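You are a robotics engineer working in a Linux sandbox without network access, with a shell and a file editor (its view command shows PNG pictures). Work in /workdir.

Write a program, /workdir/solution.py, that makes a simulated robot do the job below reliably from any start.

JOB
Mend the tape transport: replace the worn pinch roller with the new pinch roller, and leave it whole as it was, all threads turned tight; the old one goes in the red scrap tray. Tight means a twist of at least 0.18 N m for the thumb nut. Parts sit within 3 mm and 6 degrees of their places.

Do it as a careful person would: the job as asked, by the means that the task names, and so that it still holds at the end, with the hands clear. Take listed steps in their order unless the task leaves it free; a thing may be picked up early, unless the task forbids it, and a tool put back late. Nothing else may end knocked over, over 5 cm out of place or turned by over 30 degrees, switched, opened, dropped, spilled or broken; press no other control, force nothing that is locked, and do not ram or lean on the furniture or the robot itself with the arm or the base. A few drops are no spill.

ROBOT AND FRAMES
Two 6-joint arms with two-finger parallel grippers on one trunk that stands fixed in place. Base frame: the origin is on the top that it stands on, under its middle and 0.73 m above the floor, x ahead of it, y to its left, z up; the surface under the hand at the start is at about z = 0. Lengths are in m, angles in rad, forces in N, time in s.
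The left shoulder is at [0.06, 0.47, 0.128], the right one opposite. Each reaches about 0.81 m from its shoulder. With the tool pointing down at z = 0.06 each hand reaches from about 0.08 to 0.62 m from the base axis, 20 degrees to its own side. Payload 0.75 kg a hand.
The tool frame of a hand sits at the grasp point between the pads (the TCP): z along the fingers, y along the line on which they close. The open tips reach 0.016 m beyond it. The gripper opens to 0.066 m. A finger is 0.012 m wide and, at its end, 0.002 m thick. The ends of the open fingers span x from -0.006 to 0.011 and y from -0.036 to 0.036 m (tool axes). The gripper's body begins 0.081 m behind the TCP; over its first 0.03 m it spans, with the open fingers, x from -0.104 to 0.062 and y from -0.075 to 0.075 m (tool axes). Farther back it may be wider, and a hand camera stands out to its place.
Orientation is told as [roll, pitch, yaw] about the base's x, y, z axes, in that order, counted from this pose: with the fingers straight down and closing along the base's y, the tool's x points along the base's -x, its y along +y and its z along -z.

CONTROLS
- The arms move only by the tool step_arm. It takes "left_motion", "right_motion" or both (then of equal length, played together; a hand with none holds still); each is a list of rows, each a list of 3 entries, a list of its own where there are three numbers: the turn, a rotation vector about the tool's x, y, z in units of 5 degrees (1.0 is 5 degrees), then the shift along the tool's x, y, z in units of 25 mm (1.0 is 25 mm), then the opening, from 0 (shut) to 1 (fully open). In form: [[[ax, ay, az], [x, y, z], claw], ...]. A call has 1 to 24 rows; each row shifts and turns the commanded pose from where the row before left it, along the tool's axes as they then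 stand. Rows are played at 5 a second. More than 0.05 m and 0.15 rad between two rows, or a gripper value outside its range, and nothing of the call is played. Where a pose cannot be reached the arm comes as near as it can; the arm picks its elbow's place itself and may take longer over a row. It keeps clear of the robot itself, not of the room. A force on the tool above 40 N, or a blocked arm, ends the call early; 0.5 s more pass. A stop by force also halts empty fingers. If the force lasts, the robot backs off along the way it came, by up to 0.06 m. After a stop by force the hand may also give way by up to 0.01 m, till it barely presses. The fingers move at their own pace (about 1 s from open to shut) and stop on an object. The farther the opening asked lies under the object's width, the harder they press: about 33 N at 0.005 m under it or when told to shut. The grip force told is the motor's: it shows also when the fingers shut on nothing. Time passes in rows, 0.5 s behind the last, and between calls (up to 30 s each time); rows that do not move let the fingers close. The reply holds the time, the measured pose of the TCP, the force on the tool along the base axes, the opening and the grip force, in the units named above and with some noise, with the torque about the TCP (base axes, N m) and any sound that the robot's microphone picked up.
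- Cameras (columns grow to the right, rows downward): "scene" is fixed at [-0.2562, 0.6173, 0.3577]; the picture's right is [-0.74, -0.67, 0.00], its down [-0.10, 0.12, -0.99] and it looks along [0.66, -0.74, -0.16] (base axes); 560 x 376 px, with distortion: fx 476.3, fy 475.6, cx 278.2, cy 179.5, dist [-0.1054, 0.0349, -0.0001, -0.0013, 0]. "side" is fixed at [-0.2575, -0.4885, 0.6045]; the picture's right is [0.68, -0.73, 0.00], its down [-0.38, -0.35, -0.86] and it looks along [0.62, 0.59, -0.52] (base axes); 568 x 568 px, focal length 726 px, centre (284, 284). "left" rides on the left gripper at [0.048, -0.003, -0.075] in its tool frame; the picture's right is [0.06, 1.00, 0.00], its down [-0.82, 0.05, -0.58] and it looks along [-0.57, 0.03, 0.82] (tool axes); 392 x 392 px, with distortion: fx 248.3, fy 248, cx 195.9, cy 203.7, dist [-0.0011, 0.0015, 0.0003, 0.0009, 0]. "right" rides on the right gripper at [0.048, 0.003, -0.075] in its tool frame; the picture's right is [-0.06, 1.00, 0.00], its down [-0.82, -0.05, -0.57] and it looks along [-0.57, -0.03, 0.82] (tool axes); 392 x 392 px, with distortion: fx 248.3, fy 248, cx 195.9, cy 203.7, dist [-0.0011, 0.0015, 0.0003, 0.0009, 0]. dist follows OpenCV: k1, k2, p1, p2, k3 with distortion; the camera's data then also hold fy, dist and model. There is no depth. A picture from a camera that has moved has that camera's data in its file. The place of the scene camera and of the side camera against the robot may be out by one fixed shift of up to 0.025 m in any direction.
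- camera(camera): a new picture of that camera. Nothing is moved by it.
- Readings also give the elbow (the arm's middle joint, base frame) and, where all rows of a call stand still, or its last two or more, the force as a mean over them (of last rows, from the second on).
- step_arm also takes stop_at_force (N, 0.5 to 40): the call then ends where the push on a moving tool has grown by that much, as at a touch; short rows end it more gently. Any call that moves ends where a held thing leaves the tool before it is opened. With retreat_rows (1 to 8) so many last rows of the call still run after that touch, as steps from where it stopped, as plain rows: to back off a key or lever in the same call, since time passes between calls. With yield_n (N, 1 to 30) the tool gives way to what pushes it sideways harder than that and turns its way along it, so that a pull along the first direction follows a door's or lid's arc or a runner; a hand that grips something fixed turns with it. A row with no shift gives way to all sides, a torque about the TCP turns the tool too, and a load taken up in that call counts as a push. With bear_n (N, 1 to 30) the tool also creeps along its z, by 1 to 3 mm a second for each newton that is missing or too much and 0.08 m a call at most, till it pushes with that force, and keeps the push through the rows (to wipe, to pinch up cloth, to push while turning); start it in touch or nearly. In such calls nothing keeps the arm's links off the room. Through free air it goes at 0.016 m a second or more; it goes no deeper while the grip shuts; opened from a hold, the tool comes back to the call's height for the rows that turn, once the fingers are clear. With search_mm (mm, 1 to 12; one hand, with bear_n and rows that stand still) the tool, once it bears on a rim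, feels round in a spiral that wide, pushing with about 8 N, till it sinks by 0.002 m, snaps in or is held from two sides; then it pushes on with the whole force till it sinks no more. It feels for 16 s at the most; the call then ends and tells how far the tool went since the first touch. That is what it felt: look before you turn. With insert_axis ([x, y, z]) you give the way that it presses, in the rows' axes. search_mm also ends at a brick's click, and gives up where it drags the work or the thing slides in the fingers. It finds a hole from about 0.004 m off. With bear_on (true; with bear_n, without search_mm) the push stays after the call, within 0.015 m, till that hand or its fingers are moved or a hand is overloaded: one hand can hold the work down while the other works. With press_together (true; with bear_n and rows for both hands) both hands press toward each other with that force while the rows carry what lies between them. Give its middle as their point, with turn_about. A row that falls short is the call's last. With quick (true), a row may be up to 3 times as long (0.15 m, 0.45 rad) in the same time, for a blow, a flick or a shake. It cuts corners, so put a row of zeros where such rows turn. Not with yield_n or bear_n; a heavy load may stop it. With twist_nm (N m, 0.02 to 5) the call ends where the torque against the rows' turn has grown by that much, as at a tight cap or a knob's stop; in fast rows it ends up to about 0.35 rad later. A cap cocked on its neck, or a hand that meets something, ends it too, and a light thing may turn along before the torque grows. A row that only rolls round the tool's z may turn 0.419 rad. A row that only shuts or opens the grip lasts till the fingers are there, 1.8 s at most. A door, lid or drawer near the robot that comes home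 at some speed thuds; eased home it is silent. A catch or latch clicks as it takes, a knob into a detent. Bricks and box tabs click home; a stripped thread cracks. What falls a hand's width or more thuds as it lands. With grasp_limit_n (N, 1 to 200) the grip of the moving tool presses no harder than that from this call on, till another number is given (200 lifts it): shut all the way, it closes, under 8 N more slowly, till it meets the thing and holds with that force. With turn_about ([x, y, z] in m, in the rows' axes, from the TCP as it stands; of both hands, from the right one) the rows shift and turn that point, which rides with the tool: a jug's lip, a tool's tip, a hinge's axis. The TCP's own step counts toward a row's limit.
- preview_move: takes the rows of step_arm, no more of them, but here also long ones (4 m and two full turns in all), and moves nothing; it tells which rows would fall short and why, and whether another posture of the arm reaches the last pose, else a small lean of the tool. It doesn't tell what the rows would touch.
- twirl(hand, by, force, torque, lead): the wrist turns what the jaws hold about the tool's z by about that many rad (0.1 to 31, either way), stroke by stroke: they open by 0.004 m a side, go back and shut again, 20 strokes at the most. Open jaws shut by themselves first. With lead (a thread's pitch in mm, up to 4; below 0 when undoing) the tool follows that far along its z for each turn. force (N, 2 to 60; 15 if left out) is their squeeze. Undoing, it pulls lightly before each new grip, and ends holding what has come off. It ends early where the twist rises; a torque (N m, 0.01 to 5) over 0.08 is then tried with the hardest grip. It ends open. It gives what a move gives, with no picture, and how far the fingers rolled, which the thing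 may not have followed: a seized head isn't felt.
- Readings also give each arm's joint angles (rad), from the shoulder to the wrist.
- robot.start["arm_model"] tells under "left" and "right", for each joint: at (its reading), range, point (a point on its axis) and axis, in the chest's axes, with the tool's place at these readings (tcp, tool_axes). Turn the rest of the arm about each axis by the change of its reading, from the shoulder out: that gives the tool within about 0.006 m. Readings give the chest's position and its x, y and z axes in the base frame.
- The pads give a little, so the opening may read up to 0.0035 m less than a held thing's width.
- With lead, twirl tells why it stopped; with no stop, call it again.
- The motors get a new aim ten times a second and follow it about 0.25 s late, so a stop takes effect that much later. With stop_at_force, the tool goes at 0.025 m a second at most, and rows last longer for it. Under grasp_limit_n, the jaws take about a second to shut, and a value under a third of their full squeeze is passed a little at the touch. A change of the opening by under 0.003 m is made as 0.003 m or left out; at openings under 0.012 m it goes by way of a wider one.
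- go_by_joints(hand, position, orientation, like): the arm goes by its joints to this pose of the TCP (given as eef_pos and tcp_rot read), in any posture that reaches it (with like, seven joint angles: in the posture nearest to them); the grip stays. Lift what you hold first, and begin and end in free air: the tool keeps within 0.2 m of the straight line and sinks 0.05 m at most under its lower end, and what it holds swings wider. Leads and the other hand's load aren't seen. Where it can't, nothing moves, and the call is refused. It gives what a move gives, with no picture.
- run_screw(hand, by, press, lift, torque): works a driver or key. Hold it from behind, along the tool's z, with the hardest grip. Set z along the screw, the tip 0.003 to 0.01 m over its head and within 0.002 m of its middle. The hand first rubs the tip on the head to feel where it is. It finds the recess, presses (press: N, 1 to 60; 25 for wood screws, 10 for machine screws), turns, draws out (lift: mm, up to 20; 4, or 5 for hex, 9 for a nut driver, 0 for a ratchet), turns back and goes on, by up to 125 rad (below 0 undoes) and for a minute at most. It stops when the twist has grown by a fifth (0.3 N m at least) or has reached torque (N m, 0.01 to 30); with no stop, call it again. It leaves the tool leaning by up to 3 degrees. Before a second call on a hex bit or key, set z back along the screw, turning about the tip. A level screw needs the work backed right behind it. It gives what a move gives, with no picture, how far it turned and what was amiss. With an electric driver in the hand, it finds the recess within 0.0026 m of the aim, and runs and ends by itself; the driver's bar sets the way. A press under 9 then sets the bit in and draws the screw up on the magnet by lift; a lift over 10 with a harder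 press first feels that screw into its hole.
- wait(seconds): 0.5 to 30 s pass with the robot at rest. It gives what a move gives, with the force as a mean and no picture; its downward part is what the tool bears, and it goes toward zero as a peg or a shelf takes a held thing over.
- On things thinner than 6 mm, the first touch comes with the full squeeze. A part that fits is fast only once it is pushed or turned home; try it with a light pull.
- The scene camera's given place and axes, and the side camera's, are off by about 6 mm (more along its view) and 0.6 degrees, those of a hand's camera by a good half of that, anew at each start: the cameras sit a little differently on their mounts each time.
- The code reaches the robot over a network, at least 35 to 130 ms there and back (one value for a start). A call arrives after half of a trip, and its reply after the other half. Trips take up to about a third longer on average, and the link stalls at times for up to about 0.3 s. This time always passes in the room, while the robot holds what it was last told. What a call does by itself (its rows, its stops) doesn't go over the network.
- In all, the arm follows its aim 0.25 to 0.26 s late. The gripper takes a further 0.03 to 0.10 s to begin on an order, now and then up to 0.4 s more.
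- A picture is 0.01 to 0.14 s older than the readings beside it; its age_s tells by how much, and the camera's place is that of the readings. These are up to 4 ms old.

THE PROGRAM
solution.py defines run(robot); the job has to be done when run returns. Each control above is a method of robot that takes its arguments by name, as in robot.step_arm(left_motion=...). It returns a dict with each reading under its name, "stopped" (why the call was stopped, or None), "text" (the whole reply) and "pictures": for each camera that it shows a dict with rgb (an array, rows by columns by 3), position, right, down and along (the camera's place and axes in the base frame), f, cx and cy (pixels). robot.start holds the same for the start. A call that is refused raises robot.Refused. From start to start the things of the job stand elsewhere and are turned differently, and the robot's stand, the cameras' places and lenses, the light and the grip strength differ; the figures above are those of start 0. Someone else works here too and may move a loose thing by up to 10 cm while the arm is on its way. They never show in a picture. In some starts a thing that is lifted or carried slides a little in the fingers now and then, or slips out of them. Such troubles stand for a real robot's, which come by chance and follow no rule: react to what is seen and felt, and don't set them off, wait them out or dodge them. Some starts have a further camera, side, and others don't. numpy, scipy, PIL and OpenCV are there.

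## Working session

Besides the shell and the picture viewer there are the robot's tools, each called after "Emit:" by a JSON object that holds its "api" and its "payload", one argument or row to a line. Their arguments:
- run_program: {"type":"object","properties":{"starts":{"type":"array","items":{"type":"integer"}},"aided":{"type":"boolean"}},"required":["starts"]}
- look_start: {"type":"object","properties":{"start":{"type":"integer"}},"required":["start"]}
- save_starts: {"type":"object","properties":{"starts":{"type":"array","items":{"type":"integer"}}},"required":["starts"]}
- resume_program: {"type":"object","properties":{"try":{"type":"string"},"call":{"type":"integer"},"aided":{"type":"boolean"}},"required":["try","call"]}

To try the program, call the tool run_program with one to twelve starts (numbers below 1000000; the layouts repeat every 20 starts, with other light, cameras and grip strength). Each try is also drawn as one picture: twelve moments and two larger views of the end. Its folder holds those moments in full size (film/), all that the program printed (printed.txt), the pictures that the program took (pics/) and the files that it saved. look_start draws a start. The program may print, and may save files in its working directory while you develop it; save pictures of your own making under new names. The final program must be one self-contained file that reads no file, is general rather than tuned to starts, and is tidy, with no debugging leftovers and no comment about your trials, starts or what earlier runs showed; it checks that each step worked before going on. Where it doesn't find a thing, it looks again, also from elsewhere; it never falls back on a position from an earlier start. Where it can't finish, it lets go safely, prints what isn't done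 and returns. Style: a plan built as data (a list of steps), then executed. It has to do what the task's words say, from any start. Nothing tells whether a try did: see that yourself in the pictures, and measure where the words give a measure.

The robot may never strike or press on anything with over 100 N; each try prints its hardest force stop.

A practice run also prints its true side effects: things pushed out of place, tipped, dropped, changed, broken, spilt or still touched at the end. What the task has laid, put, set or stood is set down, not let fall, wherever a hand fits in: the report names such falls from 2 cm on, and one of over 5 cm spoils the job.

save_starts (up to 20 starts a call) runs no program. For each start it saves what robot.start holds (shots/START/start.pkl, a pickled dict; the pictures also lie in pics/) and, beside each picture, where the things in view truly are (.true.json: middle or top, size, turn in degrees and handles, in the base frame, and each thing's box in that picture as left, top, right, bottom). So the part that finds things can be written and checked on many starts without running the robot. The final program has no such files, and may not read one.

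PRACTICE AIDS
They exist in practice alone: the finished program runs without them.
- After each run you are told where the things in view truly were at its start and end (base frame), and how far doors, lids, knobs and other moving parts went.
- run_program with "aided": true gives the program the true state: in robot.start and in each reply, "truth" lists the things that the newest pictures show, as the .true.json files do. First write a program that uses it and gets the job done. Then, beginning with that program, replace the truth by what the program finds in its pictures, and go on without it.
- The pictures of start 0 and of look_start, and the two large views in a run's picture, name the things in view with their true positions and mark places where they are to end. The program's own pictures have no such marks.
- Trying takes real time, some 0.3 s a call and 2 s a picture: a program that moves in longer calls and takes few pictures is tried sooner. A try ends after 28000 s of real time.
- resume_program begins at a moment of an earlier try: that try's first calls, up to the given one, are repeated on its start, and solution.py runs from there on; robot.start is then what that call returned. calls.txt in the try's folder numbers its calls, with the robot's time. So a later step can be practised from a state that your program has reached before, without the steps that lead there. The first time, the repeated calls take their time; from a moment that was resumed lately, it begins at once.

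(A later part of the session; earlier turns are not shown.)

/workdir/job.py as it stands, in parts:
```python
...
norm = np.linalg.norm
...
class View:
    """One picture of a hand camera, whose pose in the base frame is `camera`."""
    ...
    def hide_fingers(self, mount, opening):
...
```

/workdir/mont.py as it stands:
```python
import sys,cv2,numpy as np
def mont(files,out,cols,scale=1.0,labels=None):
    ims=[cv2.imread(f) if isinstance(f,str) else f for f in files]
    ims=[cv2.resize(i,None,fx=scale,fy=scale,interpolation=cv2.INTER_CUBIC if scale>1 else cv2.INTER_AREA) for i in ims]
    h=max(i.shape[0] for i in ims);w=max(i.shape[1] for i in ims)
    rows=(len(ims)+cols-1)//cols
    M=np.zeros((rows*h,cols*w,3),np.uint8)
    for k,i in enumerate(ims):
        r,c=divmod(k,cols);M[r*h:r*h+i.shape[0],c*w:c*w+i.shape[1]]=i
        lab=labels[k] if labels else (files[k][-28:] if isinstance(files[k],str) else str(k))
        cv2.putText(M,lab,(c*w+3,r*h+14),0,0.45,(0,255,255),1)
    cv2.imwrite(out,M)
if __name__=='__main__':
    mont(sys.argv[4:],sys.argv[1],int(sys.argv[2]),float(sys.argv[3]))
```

```bash
cd /workdir; cat sim.py; cat dump.py; cat replay.py; cat pic.py; cat viewfit.py; ls runs | tail -40; ls data
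```

```text
"""offline stand-in: kinematic arms, painted pictures, crude contacts. python3 sim.py LAYOUT [first last step]"""
import pickle,sys,os,json,glob,time,numpy as np
sys.path.insert(0,'/workdir')
import job
from job import *
COL={'board':(200,170,110),'tape transport':(70,72,78)}
def truths(n):
    T={}
    for f in glob.glob('/workdir/shots/%d/pics/*.true.json'%n):
        for t in json.load(open(f))['things']:
            if 'centre' in t:T[t['name']]=t
    return T
class Sim:
    class Refused(Exception): pass
    def __init__(s,n):
        s.start=pickle.load(open('/workdir/shots/%d/start.pkl'%n,'rb'));T=truths(n);rng=s.rng=np.random.default_rng(n)
        s.A={h:Arm(s,h) for h in('left','right')};s.W=W=World(s.A);s.t=0;s.calls=0;s.pics=0
        c=T['tape transport']['centre'];W.board.put(level(c[0],c[1],0));W.deck.put(level(c[0],c[1],0))
        t=T.get('red scrap tray',dict(centre=(.43,c[1]-.265),foot_top_z=[.009],yaw=-90));W.tray.put(level(*t['centre'][:2],t['foot_top_z'][0],np.radians(t['yaw']+90)),W.board)
        t=T['new pinch roller'];W.parts['new roller'].put(level(*t['centre'][:2],.009 if t['foot_top_z'][0]>.005 else 0),W.board)
        for a in s.A.values():
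            a.errors[:6]=rng.multivariate_normal(np.zeros(6),a.first_doubt()[:6,:6]*.6);a.cmd=a.told.copy();a.held=None
        s.turns={'left nut':0.,'right nut':0.};s.cap_fast=True;s.r=dict(s.start);s.slips={}
    def on_pins(s,p,frame):
        l=inv(s.W.deck.frame)@frame
        pins=np.array([p.seat[:2,3]] if p.round else list(STUDS.values()))
        if 'nut' in p.name or 'spacer' in p.name: pins=np.array(list(STUDS.values()))
        h=carry(l,p.holes);d=max(norm(pins-x[:2],axis=1).min() for x in h)
        return d,h[:,2].min()
    def lowest(s,p,frame,was):
        "lowest allowed height of the underside"
        d,z=s.on_pins(p,frame)
        if d<.012:
            inside=was<p.entries[0]-.001
            if d<.0012 or inside:
                if 'nut' in p.name: return .111+min(s.turns[p.name],6.15)*.001
                return p.seat[2,3]+(.0012 if p.name=='cap' and not s.cap_fast else 0)
            return p.entries[0]
        x,y,_=carry(inv(s.W.board.frame),frame[:3,3])
        return s.W.floor_at(p,x,y)
    def row(s,a,cl,k):
        qc,ok=a.solve(a.forward,a.cmd,a.joints);assert ok
        assert abs(qc[5])<3.08,qc
        q=np.clip(a.joints,qc-DEAD_BAND,qc+DEAD_BAND);p=a.held;stop=None;z0=a.frame[2,3]
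        if (q<a.limits[:,0]).any() or (q>a.limits[:,1]).any(): print('LIMIT',a.side,q)
        f,J=a.true_pose(q);force=(f[2,3]-z0)/(J[2]**2/STIFFNESS).sum()
        if p is not None:
            was=s.on_pins(p,p.frame)[1];d=s.on_pins(p,p.frame)[0];dz=0;z=s.on_pins(p,f@p.local)[1]
            if 'nut' in p.name and d<.003 and was<.1175:
                t=s.turns[p.name];dt=-a.roll_sense*(q[5]-a.joints[5])/TURN
                if t+dt<0:
                    tq=-(t+dt)*TURN*10.4;dt=-t;q[5]=a.joints[5]-a.roll_sense*dt*TURN;s.torque[p.name]=max(s.torque.get(p.name,0),tq)
                    if tq>k.get('twist_nm',9): stop='the torque grew by the amount asked'
                s.turns[p.name]=min(t+dt,6.15)
                if s.turns[p.name]<6.14: dz=.111+s.turns[p.name]*.001-z;p.local[2,3]-=dz;dz=0
            elif 'roller' in p.name and d<.003 and s.W.parts['cap'].carrier is s.W.deck and s.cap_fast:
                if force>15: s.cap_fast=False;c=s.W.parts['cap'];c.carrier,c.local=p,level(0,0,p.height)
                else: dz=was-z
            if 'nut' in p.name and d<.003 and s.turns[p.name]<6.14 and abs(f[2,3]-z0)>.002:
                p.local=inv(a.frame)@p.frame;p.local[2,3]-=(f[2,3]-z0)*0;dz=z0-f[2,3]
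                p.local=inv(a.frame)@pose(carry(s.W.deck.frame,(*p.seat[:2,3],.111+s.turns[p.name]*.001)),p.frame[:3,:3])
            elif not dz: dz=max(0,s.lowest(p,f@p.local,was)-z)
            side=np.zeros(3)
            if was<p.entries[0]-.001 and d<.003:
                side=(p.frame-a.true_pose(q)[0]@p.local)[:3,3]*(1,1,0)
            if dz or side.any(): q=a.solve(a.true_pose,nudged(a.true_pose(q)[0],np.r_[side+(0,0,dz),0,0,0]),q)[0]
        elif a.opening<.003:
            c=s.W.parts['cap'];tip=carry(inv(c.frame),carry(f,(.004,0,TIP)))
            if norm(tip[:2])<.04 and tip[2]<c.height:
                if -force>15: s.cap_fast=True;c.local=c.seat;tip=carry(inv(c.frame),carry(f,(.004,0,TIP)))
                q=a.solve(a.true_pose,raised(f,max(0,c.height-tip[2])),q)[0]
        a.joints=q;want=cl*.066
        if a.held is not None and want>a.held.width+.001: s.drop(a)
        if a.held is None and want<a.opening:
            for p in sorted(s.W.parts.values(),key=lambda p:-p.frame[2,3]):
                l=inv(a.frame)@p.frame
                if p.carrier not in s.A.values() and want<p.width<a.opening+.001 and abs(l[0,3]-.004)<.01 and abs(l[1,3])<.006 and -.008<l[2,3]-TIP<p.height:
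                    l[1,3]=0;p.carrier,p.local,a.held=a,l,p;s.say('took',p.name,(l[:3,3]*1e3).round(1));break
        a.opening=a.held.width if a.held is not None else want
        if a.held is not None and a.held.name in s.slips and a.held.frame[2,3]<.1 and s.on_pins(a.held,a.held.frame)[0]>s.slips[a.held.name]:
            del s.slips[a.held.name];s.drop(a);a.opening=want;stop='the held thing left the tool'
        pts=carry(a.frame,gripper_points(a.opening))
        for b in s.W.bodies():
            if b is not a.held and b.distance(pts).min()<-.002: s.say('COLLISION',a.side,b.name,round(b.distance(pts).min(),4))
        if a.held is not None:
            pts=carry(a.held.frame,a.held.top_points((1,))*(1,1,0))
            for b in s.W.bodies():
                if b is not a.held and b.distance(pts).min()<-.002: s.say('LOAD COLLISION',a.held.name,b.name,round(b.distance(pts).min(),4))
        return stop
    torque={};last=None
    def say(s,*a):
        if a[:3]!=s.last and not(a[0] in('took','left') and 'nut' in a[1] and 0<s.turns[a[1]]<6.14): print('   sim t=%.0f'%s.t,*a,flush=True)
        s.last=a[:3]
    def drop(s,a):
        p=a.held;a.held=None;d,z=s.on_pins(p,p.frame);low=s.lowest(p,p.frame,z);f=p.frame;p.carrier=s.W.board
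        s.say('left',p.name,'fall %.1f mm'%((z-low)*1e3),'off pin %.1f'%(d*1e3),f[:3,3].round(3))
        if d<.012: l=inv(s.W.deck.frame)@f;p.carrier,p.local=s.W.deck,level(*p.seat[:2,3],low,yaw_of(l) if p.round else round(yaw_of(l)/np.pi)*np.pi)
        else: p.put(level(*f[:2,3],low,yaw_of(f)),s.W.board)
    def step_arm(s,**k):
        r=dict(s.r);r['stopped']=None;r['text']='';s.calls+=1;s.t+=.6;r['pictures']={}
        for h,a in s.A.items():
            rows=k.get(h+'_motion')
            if not rows: continue
            assert len(rows)<=24
            for tr,sh,cl in rows:
                tr=np.radians(np.array(tr)*5);sh=np.array(sh)*.025;assert 0<=cl<=1
                if norm(sh)>.05 or norm(tr)>(.419 if not sh.any() and not tr[:2].any() else .15): raise s.Refused('row %s %s'%(tr,sh))
                s.t+=.2 if tr.any() or sh.any() or abs(cl*.066-a.opening)<.003 else .7
                a.cmd=a.cmd@pose(sh,turn(tr));r['stopped']=s.row(a,cl,k)
                if r['stopped']: a.cmd=a.forward(a.joints)[0];break
            f=a.forward(a.joints)[0];r[h+'_eef_pos']=f[:3,3];r[h+'_tcp_rot']=Rotation.from_matrix(f[:3,:3]@DOWN).as_euler('xyz')
            r[h+'_joint angles']=np.insert(a.joints,2,0);r[h+'_gripper_width']=a.opening
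        r['t']=s.t;s.r=r;return r
    def camera(s,camera):
        a=s.A[camera];p=dict(s.start['pictures'][camera]);c=a.forward(a.joints)[0]@a.mount;s.calls+=1;s.pics+=1;s.t+=.15
        p.update(position=c[:3,3],right=c[:3,0],down=c[:3,1],along=c[:3,2]);v=View(p);v.camera=a.frame@a.mount
        im=np.zeros((784,784,3),np.uint8)+np.uint8((40,80,60));S=[]
        for b in s.W.bodies():
            col=np.array(COL.get(b.name) or np.array(COL['board'])*np.exp((b.tint[0],0,b.tint[1]))*{'cover':1.1,'cap':.8,'shield':.45}.get(b.name,.25 if 'roller' in b.name else .5))
            for i,sh in enumerate(b.shapes):
                if isinstance(sh,Rim): continue
                if isinstance(sh,Disc): an=np.linspace(0,TURN,40);u=np.c_[np.cos(an),np.sin(an)];xy=sh.middle+sh.radius*u;foot=sh.foot
                else:
                    co=np.array([sh.low[:2],(sh.low[0],sh.high[1]),sh.high[:2],(sh.high[0],sh.low[1]),sh.low[:2]]);xy=np.vstack([np.linspace(co[j],co[j+1],30) for j in range(4)]);foot=sh.low[2]
                P=lambda xy,z:carry(b.frame,np.c_[xy,np.full(len(xy),z)])
                k=1 if i==0 else 1.3 if b is s.W.tray else 2 if b is s.W.deck else .4
                S.append((P(xy,sh.top)[:,2].mean()-(.02 if b is s.W.deck and i==0 else 0),[(np.vstack([P(xy,foot),P(xy,sh.top)]),col*k*.55),(P(xy,sh.top),col*k)]+[(P(sh.middle+r*u,sh.top),col*(2.2 if col.mean()<60 else .3)) for r in getattr(sh,'rings',())]))
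        for _,polys in sorted(S,key=lambda e:e[0]):
            for pts,col in polys:
                q=carry(inv(v.camera),pts);q=q[q[:,2]>.012]
                if len(q)>2: cv2.fillConvexPoly(im,cv2.convexHull(np.round(((v.centre+v.focal*q[:,:2]/q[:,2:])*2+.5)*16).astype(np.int32)),np.clip(col,0,255).tolist(),8,4)
        p['rgb']=np.clip(cv2.resize(im,(392,392),interpolation=cv2.INTER_AREA)+s.rng.normal(0,2,(392,392,3)),0,255).astype(np.uint8);p['dist']=np.zeros(5)
        s.pic=p['rgb'];return {'pictures':{camera:p}}
def nofingers(self,view): self.mount=self.told_mount.copy()
Arm.find_fingers=nofingers
if __name__=='__main__':
    np.set_printoptions(precision=3,suppress=True,linewidth=200)
    n=int(sys.argv[1]);first=int(sys.argv[2]) if len(sys.argv)>2 else 0
    if first: S,J=pickle.load(open('/tmp/sim%d_%d.pkl'%(n,first),'rb'))
    else: S=Sim(n);J=Job(S)
    for e in sys.argv[3:]: exec(e)
    for i,step in list(enumerate(PLAN))[first:]:
        pickle.dump((S,J),open('/tmp/sim%d_%d.pkl'%(n,i),'wb'));t,c,p,w=S.t,S.calls,S.pics,time.time()
        ok=J.attempt(*step);print(i,step[0].__name__,*step[1:],ok,'t %.0f calls %d pics %d cpu %.0f'%(S.t-t,S.calls-c,S.pics-p,time.time()-w),flush=True)
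        if not ok: cv2.imwrite('v/a.png',S.pic[::-1,::-1,::-1]);break
    print(S.t,S.calls,S.pics,S.turns,S.torque,S.cap_fast)
"python3 dump.py RUN : replays a run, writes data/RUN.pkl = list of looks with beliefs and truth"
import sys,os,pickle,numpy as np,replay
run=sys.argv[1];job=replay.use(run);import harness
out=[];old=job.Job.look;oi=harness.install
def name(c): return None if c is None else getattr(c,'name',None) or c.side
def state(W): return {b.name:(name(b.carrier),b.frame.copy(),getattr(b,'untouched',None)) for b in [W.board,W.deck,W.tray,*W.parts.values()]}
def look(self,arm):
    before=state(self.world);pic=[]
    try: v=old(self,arm)
    except job.Trouble: raise
    L=harness.L;r=L.robot.E[L.n][2]
    out.append(dict(run=run,n=L.n,side=arm.side,camera=v.camera.copy(),opening=arm.opening,mount=arm.mount.copy(),tool=arm.frame.copy(),before=before,after=state(self.world),truth=r.get('truth'),picture=r['pictures'][arm.side]))
    return v
job.Job.look=look
replay.go(run)
pickle.dump(out,open('/workdir/data/%s.pkl'%run,'wb'));print(run,len(out))
"""feeds a logged run through the code that made it. from replay import *; go(run, state, first, last, call)"""
import sys,os,pickle,importlib.util,numpy as np
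def entries(run):
    f=open('/workdir/runs/%s/log.pkl'%run,'rb');out=[]
    while True:
        try: out.append(pickle.load(f))
        except EOFError: return out
def use(run):
    spec=importlib.util.spec_from_file_location('job','/workdir/runs/%s/job_used.py'%run);m=importlib.util.module_from_spec(spec);sys.modules['job']=m;spec.loader.exec_module(m);return m
class End(BaseException): pass
class Replay:
    class Refused(Exception): pass
    def __init__(s,run): s.E=entries(run);s.start=s.E[0][2];s.i=0
    def __getattr__(s,n):
        if n.startswith('__'): raise AttributeError(n)
        def f(**k):
            s.i+=1
            if s.i>=len(s.E): raise End()
            assert s.E[s.i][0]==n,(s.i,n,s.E[s.i][0]);s.args=k;return s.E[s.i][2]
        return f
def go(run,*a,**k):
    import harness;os.makedirs('/tmp/rp',exist_ok=True);os.chdir('/tmp/rp')
    try: harness.main(Replay(run),*a,**k)
    except End: pass
    os.chdir('/workdir')
"python3 pic.py RUN first_call cols scale crop(x0,y0,x1,y1 or -) calls..."
import sys,cv2,numpy as np
from replay import entries
from mont import mont
run,first,cols,k,crop=sys.argv[1],int(sys.argv[2]),int(sys.argv[3]),float(sys.argv[4]),sys.argv[5]
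E=entries(run);ims=[];lab=[]
for c in sys.argv[6:]:
    i=int(c)-first
    while E[i][0]!='camera': i-=1
    im=E[i][2]['pictures'][E[i][1]['camera']]['rgb'][::-1,::-1,::-1]
    if crop!='-': x0,y0,x1,y1=map(int,crop.split(','));im=im[y0:y1,x0:x1]
    ims.append(np.uint8(255*(im/255.)**.75));lab.append(str(i+first))
mont(ims,'v/a.png',cols,k,lab)
"""python3 viewfit.py RUN calls... : replays a run and draws the scene fits (and locate fits) at these camera calls; keeps (view, world copy) in /tmp/vf_RUN_call.pkl"""
import sys,os,pickle,copy,cv2,numpy as np
import replay
def grab(run,calls):
    job=replay.use(run);import harness
    E=replay.entries(run)
    import glob
    sts=sorted((pickle.load(open(f,'rb'))[0],int(f[-6:-4])) for f in glob.glob('/workdir/runs/%s/state_*.pkl'%run))
    got={}
    old=job.World.look
    def look(self,arm):
        rs={k:a.robot for k,a in self.arms.items()}
        n=harness.L.n+1
        if n in calls:
            for a in self.arms.values(): a.robot=None
            before=copy.deepcopy(self)
            for k,a in self.arms.items(): a.robot=rs[k]
        v=old(self,arm)
        if n in calls:
            got[n]=(before,arm.side,E[n][2],v,self.fit_scene(v,arm,1))
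            if n==goal[0]: raise replay.End()
        return v
    job.World.look=look
    goal=[0];installed=[0]
    oi=harness.install
    def inst():
        if not installed[0]: oi();installed[0]=1
    harness.install=inst
    for c in sorted(calls):
        if c in got: continue
        n0,i=max(s for s in sts if s[0]<c);goal[0]=c
        r=replay.Replay(run);r.i=n0
        os.makedirs('/tmp/rp',exist_ok=True);os.chdir('/tmp/rp')
        try: harness.main(r,run,i,99)
        except replay.End: pass
        os.chdir('/workdir')
    return got
def draw(view,fits,k=1):
    im=np.uint8(255*(view.rgb[...,::-1]/255.)**.75);im=cv2.resize(im,None,fx=k,fy=k,interpolation=cv2.INTER_CUBIC)
    for f in fits:
        for u,g in zip(f.pixels,f.hits): cv2.circle(im,tuple(np.round((u+.5)*k-.5).astype(int).tolist()),2,(0,255,0) if g else (0,0,255),-1)
    return cv2.rotate(im,cv2.ROTATE_180)
if __name__=='__main__':
    run=sys.argv[1];calls=list(map(int,sys.argv[2:]));got=grab(run,calls)
    for c in calls: cv2.imwrite('/tmp/vf_%s_%d.png'%(run,c),draw(got[c][3],[got[c][4]]))
002_start0
003_start0
003_start1
004_start0
004_start1
005_start0
005_start2
005_start5
005_start8
006_start0
006_start2
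006_start3
006_start5
006_start6
006_start8
007_start0
008_start0
009_start0
010_start0
011_start0
012_start0
013_start0
013_start11
013_start13
013_start16
013_start18
013_start2
013_start3
013_start5
013_start7
013_start8
013_start0.pkl
013_start11.pkl
013_start13.pkl
013_start16.pkl
013_start18.pkl
013_start2.pkl
013_start3.pkl
013_start5.pkl
013_start7.pkl
013_start8.pkl
```

```bash
cd /workdir; cat an8.py; cat /tmp/d.py; grep -h '!!' runs/013_*/log.txt | sed 's/^c[0-9]* t[0-9]* *//' | cut -c1-200 | sed 's/[0-9.]\+/N/g' | sort | uniq -c | sort -rn
```

```text
import sys;sys.path.insert(0,'/workdir')
import replay,pickle,numpy as np
from job import *
np.set_printoptions(precision=1,suppress=True,linewidth=200)
def data(run,side):
    E=replay.entries(run)
    class R: start=E[0][2]
    a=Arm(R,side);cmd=a.told.copy();qc=a.joints.copy();out=[]
    for n,(name,k,r) in enumerate(E):
        if name!='step_arm' or side+'_motion' not in k: continue
        q0=a.joints.copy();Q=[qc]
        for row in k[side+'_motion']:
            cmd=cmd@pose(np.array(row[1])*.025,turn(np.radians(np.array(row[0])*5)))
            qc=a.solve(a.forward,cmd,qc)[0];Q.append(qc)
        a.note(r)
        bad=bool(r['stopped']) or 'short' in r['text']
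        if r['stopped']: cmd=a.told.copy();qc=a.joints.copy()
        out.append(dict(n=n,q0=q0,q=a.joints.copy(),Q=np.array(Q),bad=bad,stopped=bool(r['stopped']),F=np.array(r[side+'_contact_force']),T=np.array(r[side+'_torque']),J=a.forward(a.joints)[1],p=a.told[:3,3],open=a.opening))
    return out
if __name__=='__main__':
    D={}
    for s in (0,2,3,5,7,8,11,13,16,18):
        for side in ('left','right'):
            D[s,side]=data('013_start%d'%s,side)
    pickle.dump(D,open('/tmp/D013.pkl','wb'))
import re,glob,numpy as np,collections,sys
np.set_printoptions(precision=1,suppress=True)
H=collections.defaultdict(list);A=collections.defaultdict(list);C=collections.defaultdict(list);G=collections.defaultdict(list)
for f in glob.glob('runs/%s_start*/log.txt'%sys.argv[1]):
    for l in open(f):
        m=re.search(r'held (.*) True sup ([\d.]+).*at \[(.*?)\].*foot (-?\d+)',l)
        if m: H[m[1].split()[-1] if 'roller' not in m[1] else m[1]].append((float(m[2]),float(m[3].split()[2])-int(m[4])))
        m=re.search(r'accept (.*) True \[\(([\d.]+), (\d+)\).*col (\S+) (\S+) (\S+)',l)
        if m: C[m[1].split()[-1] if 'roller' not in m[1] else m[1]].append([float(x) for x in m.groups()[1:]])
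        m=re.search(r'gap (.*) (-?[\d.]+) sup ([\d.]+)',l)
        if m: G[m[1].split()[-1]].append(float(m[2]))
np.set_printoptions(precision=2,suppress=True,linewidth=200)
for k,v in H.items(): v=np.array(v);print('held',k,len(v),'sup',np.percentile(v[:,0],[2,50]),'dz',np.percentile(v[:,1],[2,16,50,84,98]))
for k,v in C.items(): v=np.array(v);print('loose',k,len(v),'sup',np.percentile(v[:,0],[2,50]),'red',np.percentile(v[:,2],[1,10,50,90,99]),'blue',np.percentile(v[:,3],[1,10,50,90,99]),'bright',np.percentile(v[:,4],[1,50,99]))
for k,v in G.items(): print('gap',k,np.array(sorted(v)))
    200 !! left hand out of reach, approached as far as the arm can: row N (row N: the arm would meet the robot's body; short by N m and N rad)
     11 !! stopped in row N (left hand): the force on the tool passed its limit at N N (the readings are from after the stop); the commanded pose is now the measured one
      9 !! heard: pop
      6 !! heard: snap
      4 !! stopped in row N (left hand): the torque grew by the amount asked; the commanded pose is now the measured one
      2 !! stopped in row N (right hand): the torque grew by the amount asked; the commanded pose is now the measured one
      2 !! stopped in row N (right hand): the held thing left the tool; the commanded pose is now the measured one
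      1 !! stopped in row N (left hand): the held thing left the tool; the commanded pose is now the measured one
      1 !! heard: snap stopped in row N (left hand): the force on the tool passed its limit at N N (the readings are from after the stop); the commanded pose is now the measured one
```

```bash
cd /workdir; export OMP_NUM_THREADS=1; ls /tmp/D013.pkl || python3 an8.py; cat > /tmp/a9.py <<'E'
import pickle,numpy as np
np.set_printoptions(precision=1,suppress=True,linewidth=200)
D=pickle.load(open('/tmp/D013.pkl','rb'))
for (s,side),L in D.items():
    if side!='left': continue
    sh=np.array([.06,.47])
    seg=[];cur=[]
    for e in L:
        if e['stopped']:
            seg.append((cur,e['n']));cur=[];continue
        if e['bad']: continue
        dq=e['q']-e['q0'];r=np.linalg.norm(e['p'][:2]-sh)
        if abs(dq[1])>.02:
            last=e['Q'][-1][1]-e['Q'][max(0,len(e['Q'])-4)][1]
            if np.sign(last)!=np.sign(dq[1]): continue
            band=.016+.028*(r-.35)
            cur.append(e['Q'][-1][1]-e['q'][1]-np.sign(dq[1])*band+.06*r)
    seg.append((cur,None))
    print(s,side,[(len(c),round(np.median(c)*1e3,1) if c else None,n) for c,n in seg])
E
python3 /tmp/a9.py
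```

```text
/tmp/D013.pkl
0 left [(37, np.float64(16.4), 382), (32, np.float64(21.6), 726), (2, np.float64(24.1), None)]
2 left [(32, np.float64(22.2), 356), (24, np.float64(23.9), None)]
3 left [(40, np.float64(19.3), 372), (22, np.float64(16.9), 579), (5, np.float64(31.2), 701), (2, np.float64(21.7), None)]
5 left [(16, np.float64(12.6), 134), (76, np.float64(10.3), 571), (2, np.float64(16.7), None)]
7 left [(9, np.float64(16.2), 81), (30, np.float64(52.1), 359), (0, None, 376), (40, np.float64(21.0), 808), (7, np.float64(2432.4), None)]
8 left [(11, np.float64(17.5), 107), (70, np.float64(19.3), None)]
11 left [(50, np.float64(16.1), None)]
13 left [(42, np.float64(15.4), None)]
16 left [(11, np.float64(22.1), 90), (2, np.float64(15.2), 96), (2, np.float64(8.2), 102), (3, np.float64(-1.0), 108), (0, None, None)]
18 left [(61, np.float64(16.3), None)]
```

View /workdir/start0/pics/000_scene.png

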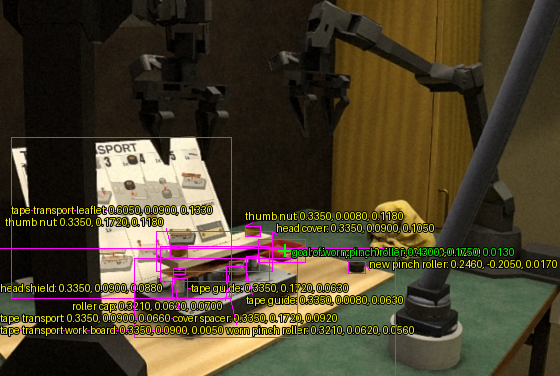

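View /workdir/start0/pics/000_side.png

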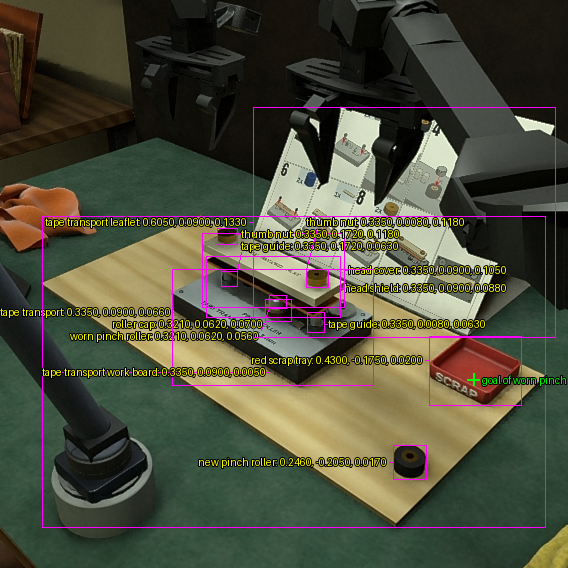

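```bash
cd /workdir; grep -n -m3 -B12 -A3 "robot's body" runs/013_start7/log.txt | cut -c1-230; ls runs/013_start7 runs/013_start7/film | head -60
```

```text
748-c811 t1058   look l sup 0.97 b38 d0/0   tool [-66.  332.3 181.3] w0.76 deck [ -6.7 -19.1] 8.6 (329 70 foot 9 yaw -82 tilt 0)
749-c811 t1058  bring left nut .
750-c811 t1058   spot L left nut
751-c813 t1061    look l sup 0.98 b58 d0/0   tool [-73.9 330.9  80.8] w0.77 deck [ -6.7 -19.1] 8.6 (329 70 foot 9 yaw -82 tilt 0)
752-c813 t1061    accept left nut False [(0.0, 0)] [206.7 389.7   8. ] (203 433 foot -1 yaw 102 tilt 159) col
753-c813 t1061    accept left nut False [(0.0, 0)] [206.7 389.7   8. ] (203 433 foot -1 yaw 102 tilt 159) col
754-c813 t1061    accept left nut False [(0.65, 36), (0.51, 22), (0.42, 30)] [206.7 389.7   8. ] (203 433 foot -1 yaw 102 tilt 159) col
755-c813 t1061    seek left nut .
756-c815 t1063     look l sup 0.98 b77 d2/2   tool [-104.1  336.6  175.6] w0.62 deck [ -6.8 -18.4] 8.5 (329 70 foot 9 yaw -82 tilt 0)
757-c815 t1063     accept left nut True [(0.89, 63), (0.69, 44), (0.37, 22)] [198.6 429.6   5.3] (203 433 foot -1 yaw 102 tilt 159) col 0.41 -0.98 -2.01
758-c815 t1063   take L left nut
759-c815 t1063    surround L left nut 0.003
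760:c816 t1066      !! left hand out of reach, approached as far as the arm can: row 10 (row 10: the arm would meet the robot's body; short by 0.007 m and 0.07 rad)
761-c817 t1066     look l sup 0.84 b53 d183/212   tool [-84.2 358.8 106.4] w-0.81 deck [ -9.1 -18.1] 8.5 -
762-c817 t1066     accept left nut True [(0.83, 57)] [199.  431.4   4.9] (203 433 foot -1 yaw 102 tilt 159) col 0.19 -0.87 -1.62
763:c818 t1068      !! left hand out of reach, approached as far as the arm can: row 3 (row 3: the arm would meet the robot's body; short by 0.008 m and 0.07 rad)
764:c819 t1068      !! left hand out of reach, approached as far as the arm can: row 1 (row 1: the arm would meet the robot's body; short by 0.012 m and 0.122 rad)
765-c820 t1069      !! left hand out of reach, approached as far as the arm can: row 1 (row 1: the arm would meet the robot's body; short by 0.01 m and 0.122 rad)
766-c821 t1070      !! left hand out of reach, approached as far as the arm can: row 1 (row 1: the arm would meet the robot's body; short by 0.011 m and 0.122 rad)
767-c822 t1071      !! left hand out of reach, approached as far as the arm can: row 1 (row 1: the arm would meet the robot's body; short by 0.011 m and 0.122 rad)
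runs/013_start7:
calls.txt
film
film.png
job_used.py
log.pkl
log.txt
pics
printed.txt
solution.py
state_00.pkl
state_01.pkl
state_02.pkl
state_03.pkl
state_04.pkl
state_05.pkl
state_06.pkl
state_07.pkl
state_08.pkl
state_09.pkl
state_10.pkl
state_11.pkl
state_12.pkl
state_13.pkl
state_14.pkl
state_15.pkl
state_16.pkl
state_17.pkl
state_18.pkl
state_19.pkl
state_20.pkl
state_21.pkl
state_22.pkl

runs/013_start7/film:
00_0s.png
01_37s.png
02_85s.png
03_132s.png
04_192s.png
05_303s.png
06_420s.png
07_646s.png
08_756s.png
09_887s.png
10_1095s.png
11_1264s.png
```

```bash
cd /workdir; grep -B7 -A8 "left the tool" runs/013_start*/log.txt | cut -c1-240 | sed 's/runs.013_//'; python3 /tmp/d.py 013
```

```text
start18/log.txt-c672 t922  turned True out 0.432 w 1.663 strain Nm 0.05 tz 0.05 open 26.0
start18/log.txt-c673 t927   touch True tool [ -0.2 -81.2 130.8] Fz -1
start18/log.txt-c673 t927  turned True out 0.262 w 0.592 strain Nm 0.12 tz 0.06 open 26.0
start18/log.txt-c675 t934   touch True tool [ -0.2 -81.4 130.6] Fz 1
start18/log.txt-c675 t934  turned True out 0.091 w -0.484 strain Nm 0.08 tz 0.09 open 26.0
start18/log.txt-c677 t940   touch True tool [ -2.5 -80.3 130.8] Fz 0
start18/log.txt-c677 t940  turned True out -0.079 w -1.553 strain Nm 0.14 tz 0.16 open 26.4
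start18/log.txt:c678 t945    !! stopped in row 22 (right hand): the held thing left the tool; the commanded pose is now the measured one
start18/log.txt-c678 t945   touch False tool [ -2.6 -71.3 133.5] Fz -0
start18/log.txt-c678 t945   TROUBLE the fingers lost the right nut
start18/log.txt-c678 t945  recover
start18/log.txt-c679 t946   touch True tool [ -2.7 -71.4 133.2] Fz -0
start18/log.txt-c681 t948   look r sup 0.93 b33 d78/86   tool [ -1.2 -71.7 178.2] w-2.44 deck [-0.9  0.4] -1.4 (334 40 foot 9 yaw -91 tilt 0)
start18/log.txt-c681 t948  surround R right nut 0.003
start18/log.txt-c683 t953   look r sup 0.96 b12 d40/42   tool [  0.7 -80.9 146.3] w-0.71 deck [-1.2  0. ] -1.5 (334 40 foot 9 yaw -91 tilt 0)
start18/log.txt-c686 t956   look r sup 1.00 b12 d20/20   tool [ -0.6 -83.2 129.8] w-0.71 deck [-1.2 -0.1] -1.5 (334 40 foot 9 yaw -91 tilt 0)
--
start7/log.txt-c640 t827     look r sup 0.97 b34 d0/0   tool [-158.2 -258.7   48.7] w-0.80 deck [ -6.4 -19.2] 8.4 (329 70 foot 9 yaw -82 tilt 0)
start7/log.txt-c640 t827     accept right nut True [(0.9, 62)] [ 209.1 -208.4    8.1] (207 -211 foot 9 yaw 172 tilt 0) col 0.30 -0.87 -2.12
start7/log.txt-c643 t830     look r sup 0.92 b23 d0/0   tool [-160.4 -260.2   30.7] w-0.80 deck [ -6.4 -19.2] 8.4 (329 70 foot 9 yaw -82 tilt 0)
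start7/log.txt-c648 t834    close_on R right nut
start7/log.txt-c649 t835      touch True tool [-159.1 -260.2   29.6] Fz 9
start7/log.txt-c649 t835     gripped 26.9 force 30.8
start7/log.txt-c649 t835    lift R right nut False
start7/log.txt:c650 t837      !! stopped in row 6 (right hand): the held thing left the tool; the commanded pose is now the measured one
start7/log.txt-c650 t837     TROUBLE the right nut slipped out of the fingers
start7/log.txt-c650 t837  recover
start7/log.txt-c651 t838   touch True tool [-160.  -261.8   52. ] Fz -0
start7/log.txt-c653 t842   look r sup 1.00 b51 d0/0   tool [-160.2 -261.7  180.6] w-0.78 deck [ -6.4 -19.2] 8.4 (329 70 foot 9 yaw -82 tilt 0)
start7/log.txt-c653 t842  bring right nut .
start7/log.txt-c653 t842   spot R right nut
start7/log.txt-c655 t845    look r sup 0.91 b71 d27/37   tool [-164.2 -262.4   84. ] w-0.81 deck [ -6.  -18.6] 8.5 (329 70 foot 9 yaw -82 tilt 0)
start7/log.txt-c655 t845    accept right nut True [(0.97, 67)] [ 208.3 -211.     7.8] (206 -213 foot 9 yaw 174 tilt 0) col 0.22 -0.98 -1.93
--
start7/log.txt-c804 t1050    close_on L left nut
start7/log.txt-c805 t1051      touch True tool [-67.9 333.9  29.6] Fz 10
start7/log.txt-c805 t1051     gripped 26.9 force 30.9
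start7/log.txt-c805 t1051    lift L left nut False
start7/log.txt-c807 t1053     look l sup 0.88 b38 d0/0   tool [-65.8 332.5  54.1] w0.75 deck [ -6.7 -19.1] 8.6 (329 70 foot 9 yaw -82 tilt 0)
start7/log.txt-c807 t1053     held left nut True sup 1.00/47 local [ 4.3  0.1 20. ] tilt 0.3 at [-69.8 332.   34.1] 0.6 open 26.9 (210 389 foot 33 yaw -76 tilt 1)
start7/log.txt-c807 t1053  enter L left nut
start7/log.txt:c808 t1055    !! stopped in row 6 (left hand): the held thing left the tool; the commanded pose is now the measured one
start7/log.txt-c808 t1055   TROUBLE the left nut slipped out of the fingers
start7/log.txt-c808 t1055  recover
start7/log.txt-c809 t1056   touch True tool [-67.  331.8 148.3] Fz 0
start7/log.txt-c811 t1058   look l sup 0.97 b38 d0/0   tool [-66.  332.3 181.3] w0.76 deck [ -6.7 -19.1] 8.6 (329 70 foot 9 yaw -82 tilt 0)
start7/log.txt-c811 t1058  bring left nut .
start7/log.txt-c811 t1058   spot L left nut
start7/log.txt-c813 t1061    look l sup 0.98 b58 d0/0   tool [-73.9 330.9  80.8] w0.77 deck [ -6.7 -19.1] 8.6 (329 70 foot 9 yaw -82 tilt 0)
start7/log.txt-c813 t1061    accept left nut False [(0.0, 0)] [206.7 389.7   8. ] (203 433 foot -1 yaw 102 tilt 159) col
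held nut 122 sup [0.82 0.98] dz [-0.16  0.3   0.65  1.2   2.36]
held cover 61 sup [0.96 1.  ] dz [-0.28  0.1   0.4   1.24  2.3 ]
held spacer 150 sup [0.88 1.  ] dz [-1.4 -0.9 -0.4  0.1  1. ]
held shield 91 sup [0.87 0.96] dz [0.06 0.3  1.3  2.86 8.76]
held worn roller 39 sup [0.78 0.97] dz [-2.02 -0.79  0.1   1.29  2.61]
held new roller 73 sup [0.81 0.95] dz [-0.36  0.1   0.5   1.05  6.07]
held cap 38 sup [0.91 0.97] dz [-4.3  -3.82 -2.25 -0.48  0.1 ]
loose tray 24 sup [0.76 0.91] red [0.4  0.45 0.59 0.98 0.99] blue [0.04 0.07 0.26 0.34 0.36] bright [-1.71 -1.14 -0.45]
loose new roller 46 sup [0.79 0.95] red [-0.14 -0.12 -0.08 -0.02  0.03] blue [0.09 0.19 0.24 0.3  0.37] bright [-2.39 -1.7  -0.53]
loose nut 68 sup [0.8  0.91] red [0.14 0.19 0.27 0.35 0.47] blue [-0.98 -0.94 -0.76 -0.37 -0.24] bright [-2.77 -2.2  -1.19]
loose cover 23 sup [0.99 1.  ] red [-0.12 -0.11 -0.1  -0.08 -0.07] blue [0.19 0.2  0.21 0.23 0.24] bright [-0.14  0.16  0.24]
loose spacer 48 sup [0.98 1.  ] red [-0.96 -0.88 -0.79 -0.69 -0.63] blue [0.86 0.88 0.95 1.04 1.07] bright [-1.66 -1.33 -0.94]
loose shield 29 sup [0.92 0.97] red [0.28 0.3  0.33 0.38 0.4 ] blue [-0.42 -0.37 -0.26 -0.2  -0.18] bright [-1.22 -0.66 -0.23]
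loose worn roller 30 sup [0.74 0.88] red [0.01 0.04 0.09 0.11 0.14] blue [-0.15 -0.1  -0.04  0.02  0.09] bright [-1.6  -0.91 -0.5 ]
loose cap 25 sup [0.74 0.89] red [-0.16 -0.12 -0.08  0.05  0.06] blue [-0.14 -0.06  0.09  0.2   0.25] bright [-2.43 -1.64 -1.07]
gap roller [0.  0.1 0.1 0.2 0.2 0.2 0.2 0.4]
gap cap [-1.5 -1.3 -1.  -0.2 -0.1  0.2  0.5  0.5  0.7  0.7  0.7  0.7  1.2  1.8  5.1  5.5]
gap shield [0.4 0.5 0.7 0.7 0.7 1.  1.2]
gap spacer [-0.6 -0.3 -0.1 -0.1 -0.1 -0.1 -0.1 -0.1 -0.   0.2  0.2  0.2  0.5  1.3]
gap cover [0.1 0.1 0.3 0.4 0.7 0.7 0.9]
gap nut [-0.8 -0.4 -0.2 -0.   0.   0.1  0.1  0.1  0.1  0.2  0.3  0.3  0.4]
```

```bash
cd /workdir
cp -r src src013; grep -h "gap cap" runs/013_start*/log.txt | cut -c1-150; python3 pic.py 013_start0 0 2 1.3 - 30 400 420 440
```

```text
c373 t522   gap cap 0.7 sup 0.86/51 (320 62 foot 66 yaw -70 tilt 0)
c384 t534   gap cap -1.0 sup 0.95/38 (320 63 foot 65 yaw -70 tilt 0)
c329 t510   gap cap 0.7 sup 0.92/51 (319 13 foot 66 yaw -60 tilt 0)
c341 t522   gap cap 0.2 sup 1.00/38 (319 13 foot 65 yaw -60 tilt 0)
c342 t517   gap cap 0.5 sup 1.00/51 (321 12 foot 66 yaw -114 tilt 0)
c358 t531   gap cap -0.2 sup 0.86/51 (321 12 foot 65 yaw -114 tilt 0)
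c358 t513   gap cap 0.7 sup 0.88/51 (321 61 foot 66 yaw -64 tilt 0)
c374 t528   gap cap -0.1 sup 0.71/51 (321 61 foot 65 yaw -64 tilt 0)
c299 t463   gap cap 1.8 sup 0.94/51 (321 162 foot 66 yaw -90 tilt 0)
c311 t475   gap cap 0.7 sup 0.97/38 (321 162 foot 65 yaw -91 tilt 0)
c348 t504   gap cap 1.2 sup 0.84/51 (319 40 foot 66 yaw -67 tilt 0)
c361 t518   gap cap 5.5 sup 0.84/51 (319 41 foot 65 yaw -67 tilt 0)
c378 t536   gap cap 5.1 sup 0.82/51 (319 41 foot 65 yaw -67 tilt 0)
c398 t557   gap cap -1.3 sup 0.87/38 (319 41 foot 65 yaw -67 tilt 0)
c331 t492   gap cap 0.5 sup 0.92/51 (319 112 foot 66 yaw -62 tilt 0)
c346 t507   gap cap -1.5 sup 0.84/38 (319 112 foot 65 yaw -62 tilt 0)
```

View /workdir/v/a.png

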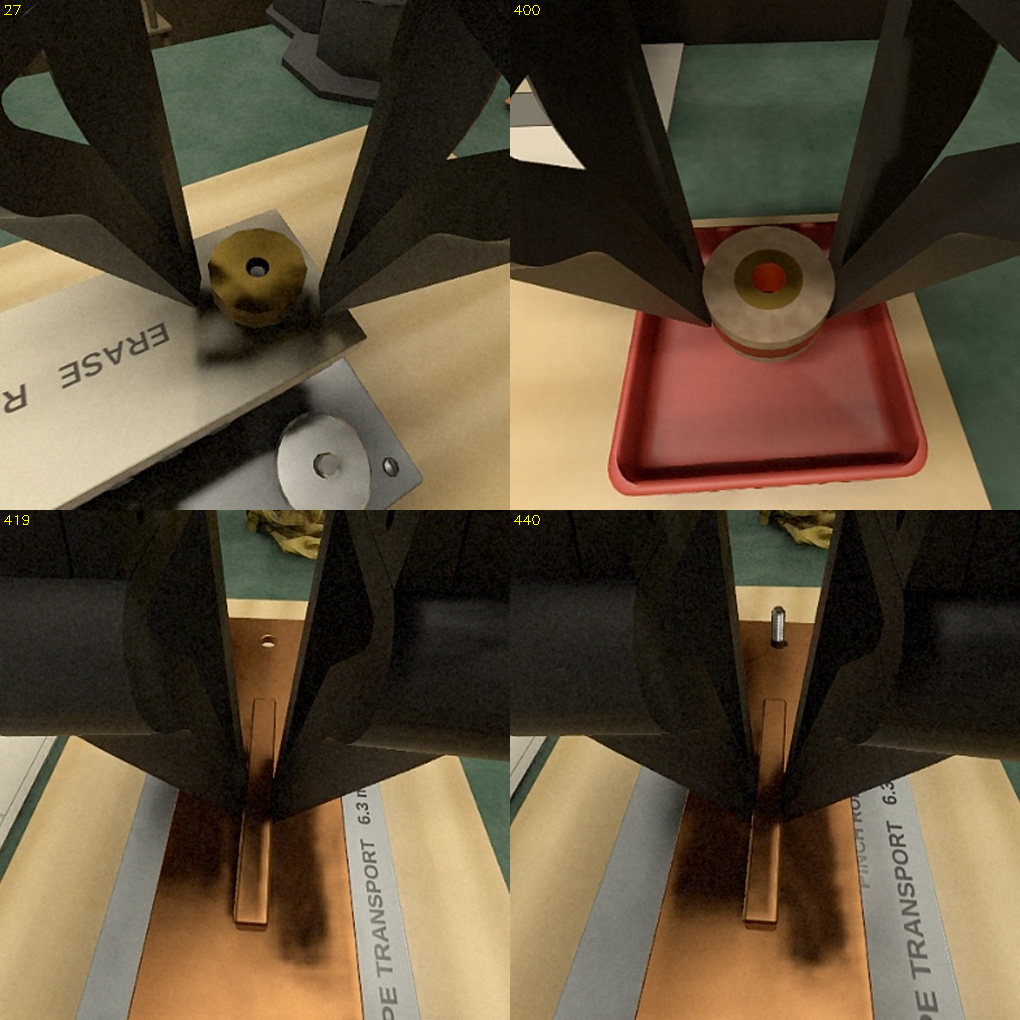

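```bash
cd /workdir; export OMP_NUM_THREADS=1; cat > /tmp/mask.py <<'E'
import sys;sys.path.insert(0,'/workdir')
import pickle,numpy as np,cv2
from job import *
from mont import mont
D=pickle.load(open('data/013_start0.pkl','rb'))
ims=[];lab=[]
for w in (.0074,.017,.027,.04,.055,.066):
    S=[d for d in D if abs(d['opening']-w)<.002 and d['side']=='left']
    im=np.percentile([d['picture']['rgb'] for d in S],85,axis=0).astype(np.uint8)
    v=View(S[0]['picture']);v.hide_fingers(S[0]['mount'],S[0]['opening'])
    im=np.uint8(255*(im[...,::-1]/255.)**.7).copy()
    c,_=cv2.findContours(np.uint8(~v.free),cv2.RETR_LIST,cv2.CHAIN_APPROX_NONE);cv2.drawContours(im,c,-1,(0,0,255),1)
    ims.append(im);lab.append('%g %d'%(w,len(S)))
mont(ims,'v/a.png',3,1,lab)
E
python3 /tmp/mask.py
```

```text
(no output)
```

View /workdir/v/a.png

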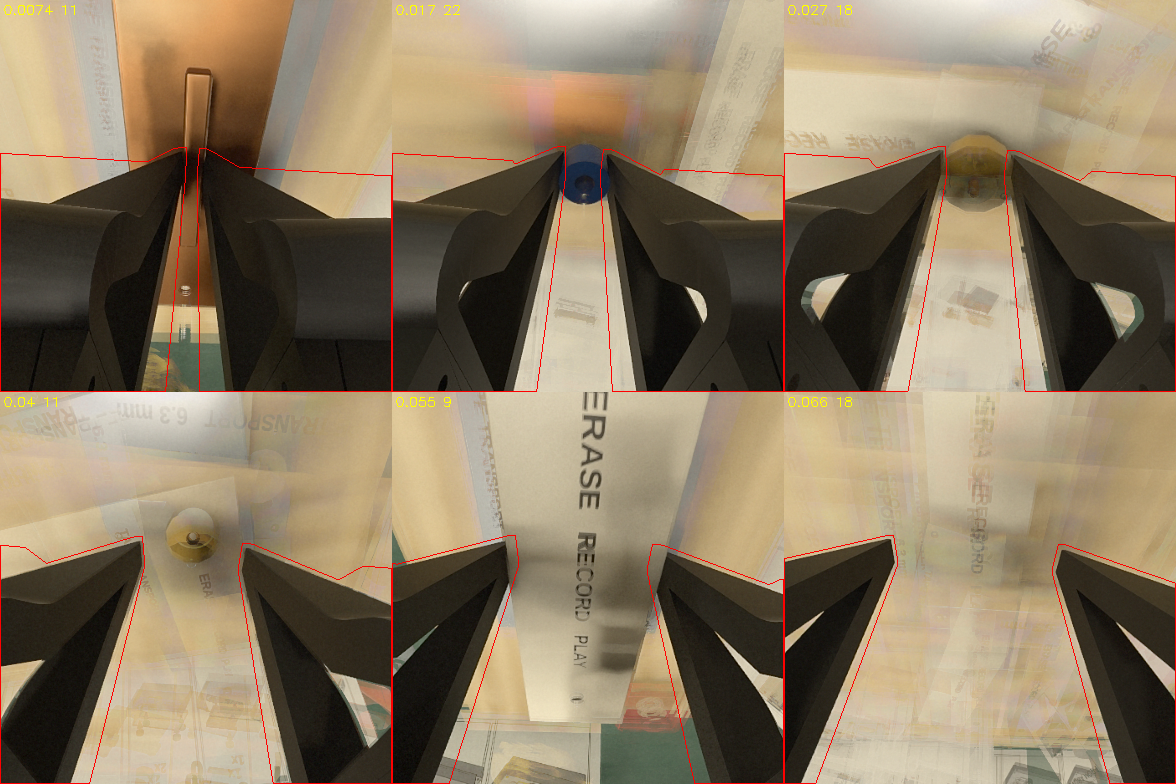

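```bash
cd /workdir; export OMP_NUM_THREADS=1; cat > /tmp/mask.py <<'E'
import sys;sys.path.insert(0,'/workdir')
import pickle,numpy as np,cv2,glob
from job import *
from mont import mont
R=[]
for f in sorted(glob.glob('data/013*.pkl')):
  D=pickle.load(open(f,'rb'))
  for w in (.0074,.017,.027,.033,.04,.055,.066):
    for side in ('left','right'):
      S=[d for d in D if abs(d['opening']-w)<.002 and d['side']==side]
      if len(S)<6: continue
      im=np.percentile([d['picture']['rgb'] for d in S],85,axis=0).astype(np.uint8)
      v=View(S[0]['picture']);v.hide_fingers(S[0]['mount'],S[0]['opening'])
      dark=(im.max(2)<35)&v.free
      im=np.uint8(255*(im[...,::-1]/255.)**.7).copy()
      c,_=cv2.findContours(np.uint8(~v.free),cv2.RETR_LIST,cv2.CHAIN_APPROX_NONE);cv2.drawContours(im,c,-1,(0,0,255),1)
      R.append((dark.sum(),'%s %g %s'%(f[14:-4],w,side),im))
R.sort(key=lambda r:-r[0]);print([r[:2] for r in R[:12]])
mont([r[2] for r in R[:6]],'v/a.png',3,1,[r[1] for r in R[:6]])
E
python3 /tmp/mask.py
```

```text
[(np.int64(3874), '5 0.0074 left'), (np.int64(2712), '16 0.027 left'), (np.int64(2420), '5 0.017 left'), (np.int64(2224), '0 0.033 left'), (np.int64(2140), '18 0.0074 left'), (np.int64(1651), '3 0.0074 left'), (np.int64(1425), '5 0.027 left'), (np.int64(1389), '0 0.0074 left'), (np.int64(1208), '13 0.033 left'), (np.int64(1104), '2 0.0074 left'), (np.int64(1039), '8 0.0074 left'), (np.int64(986), '5 0.033 left')]
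```

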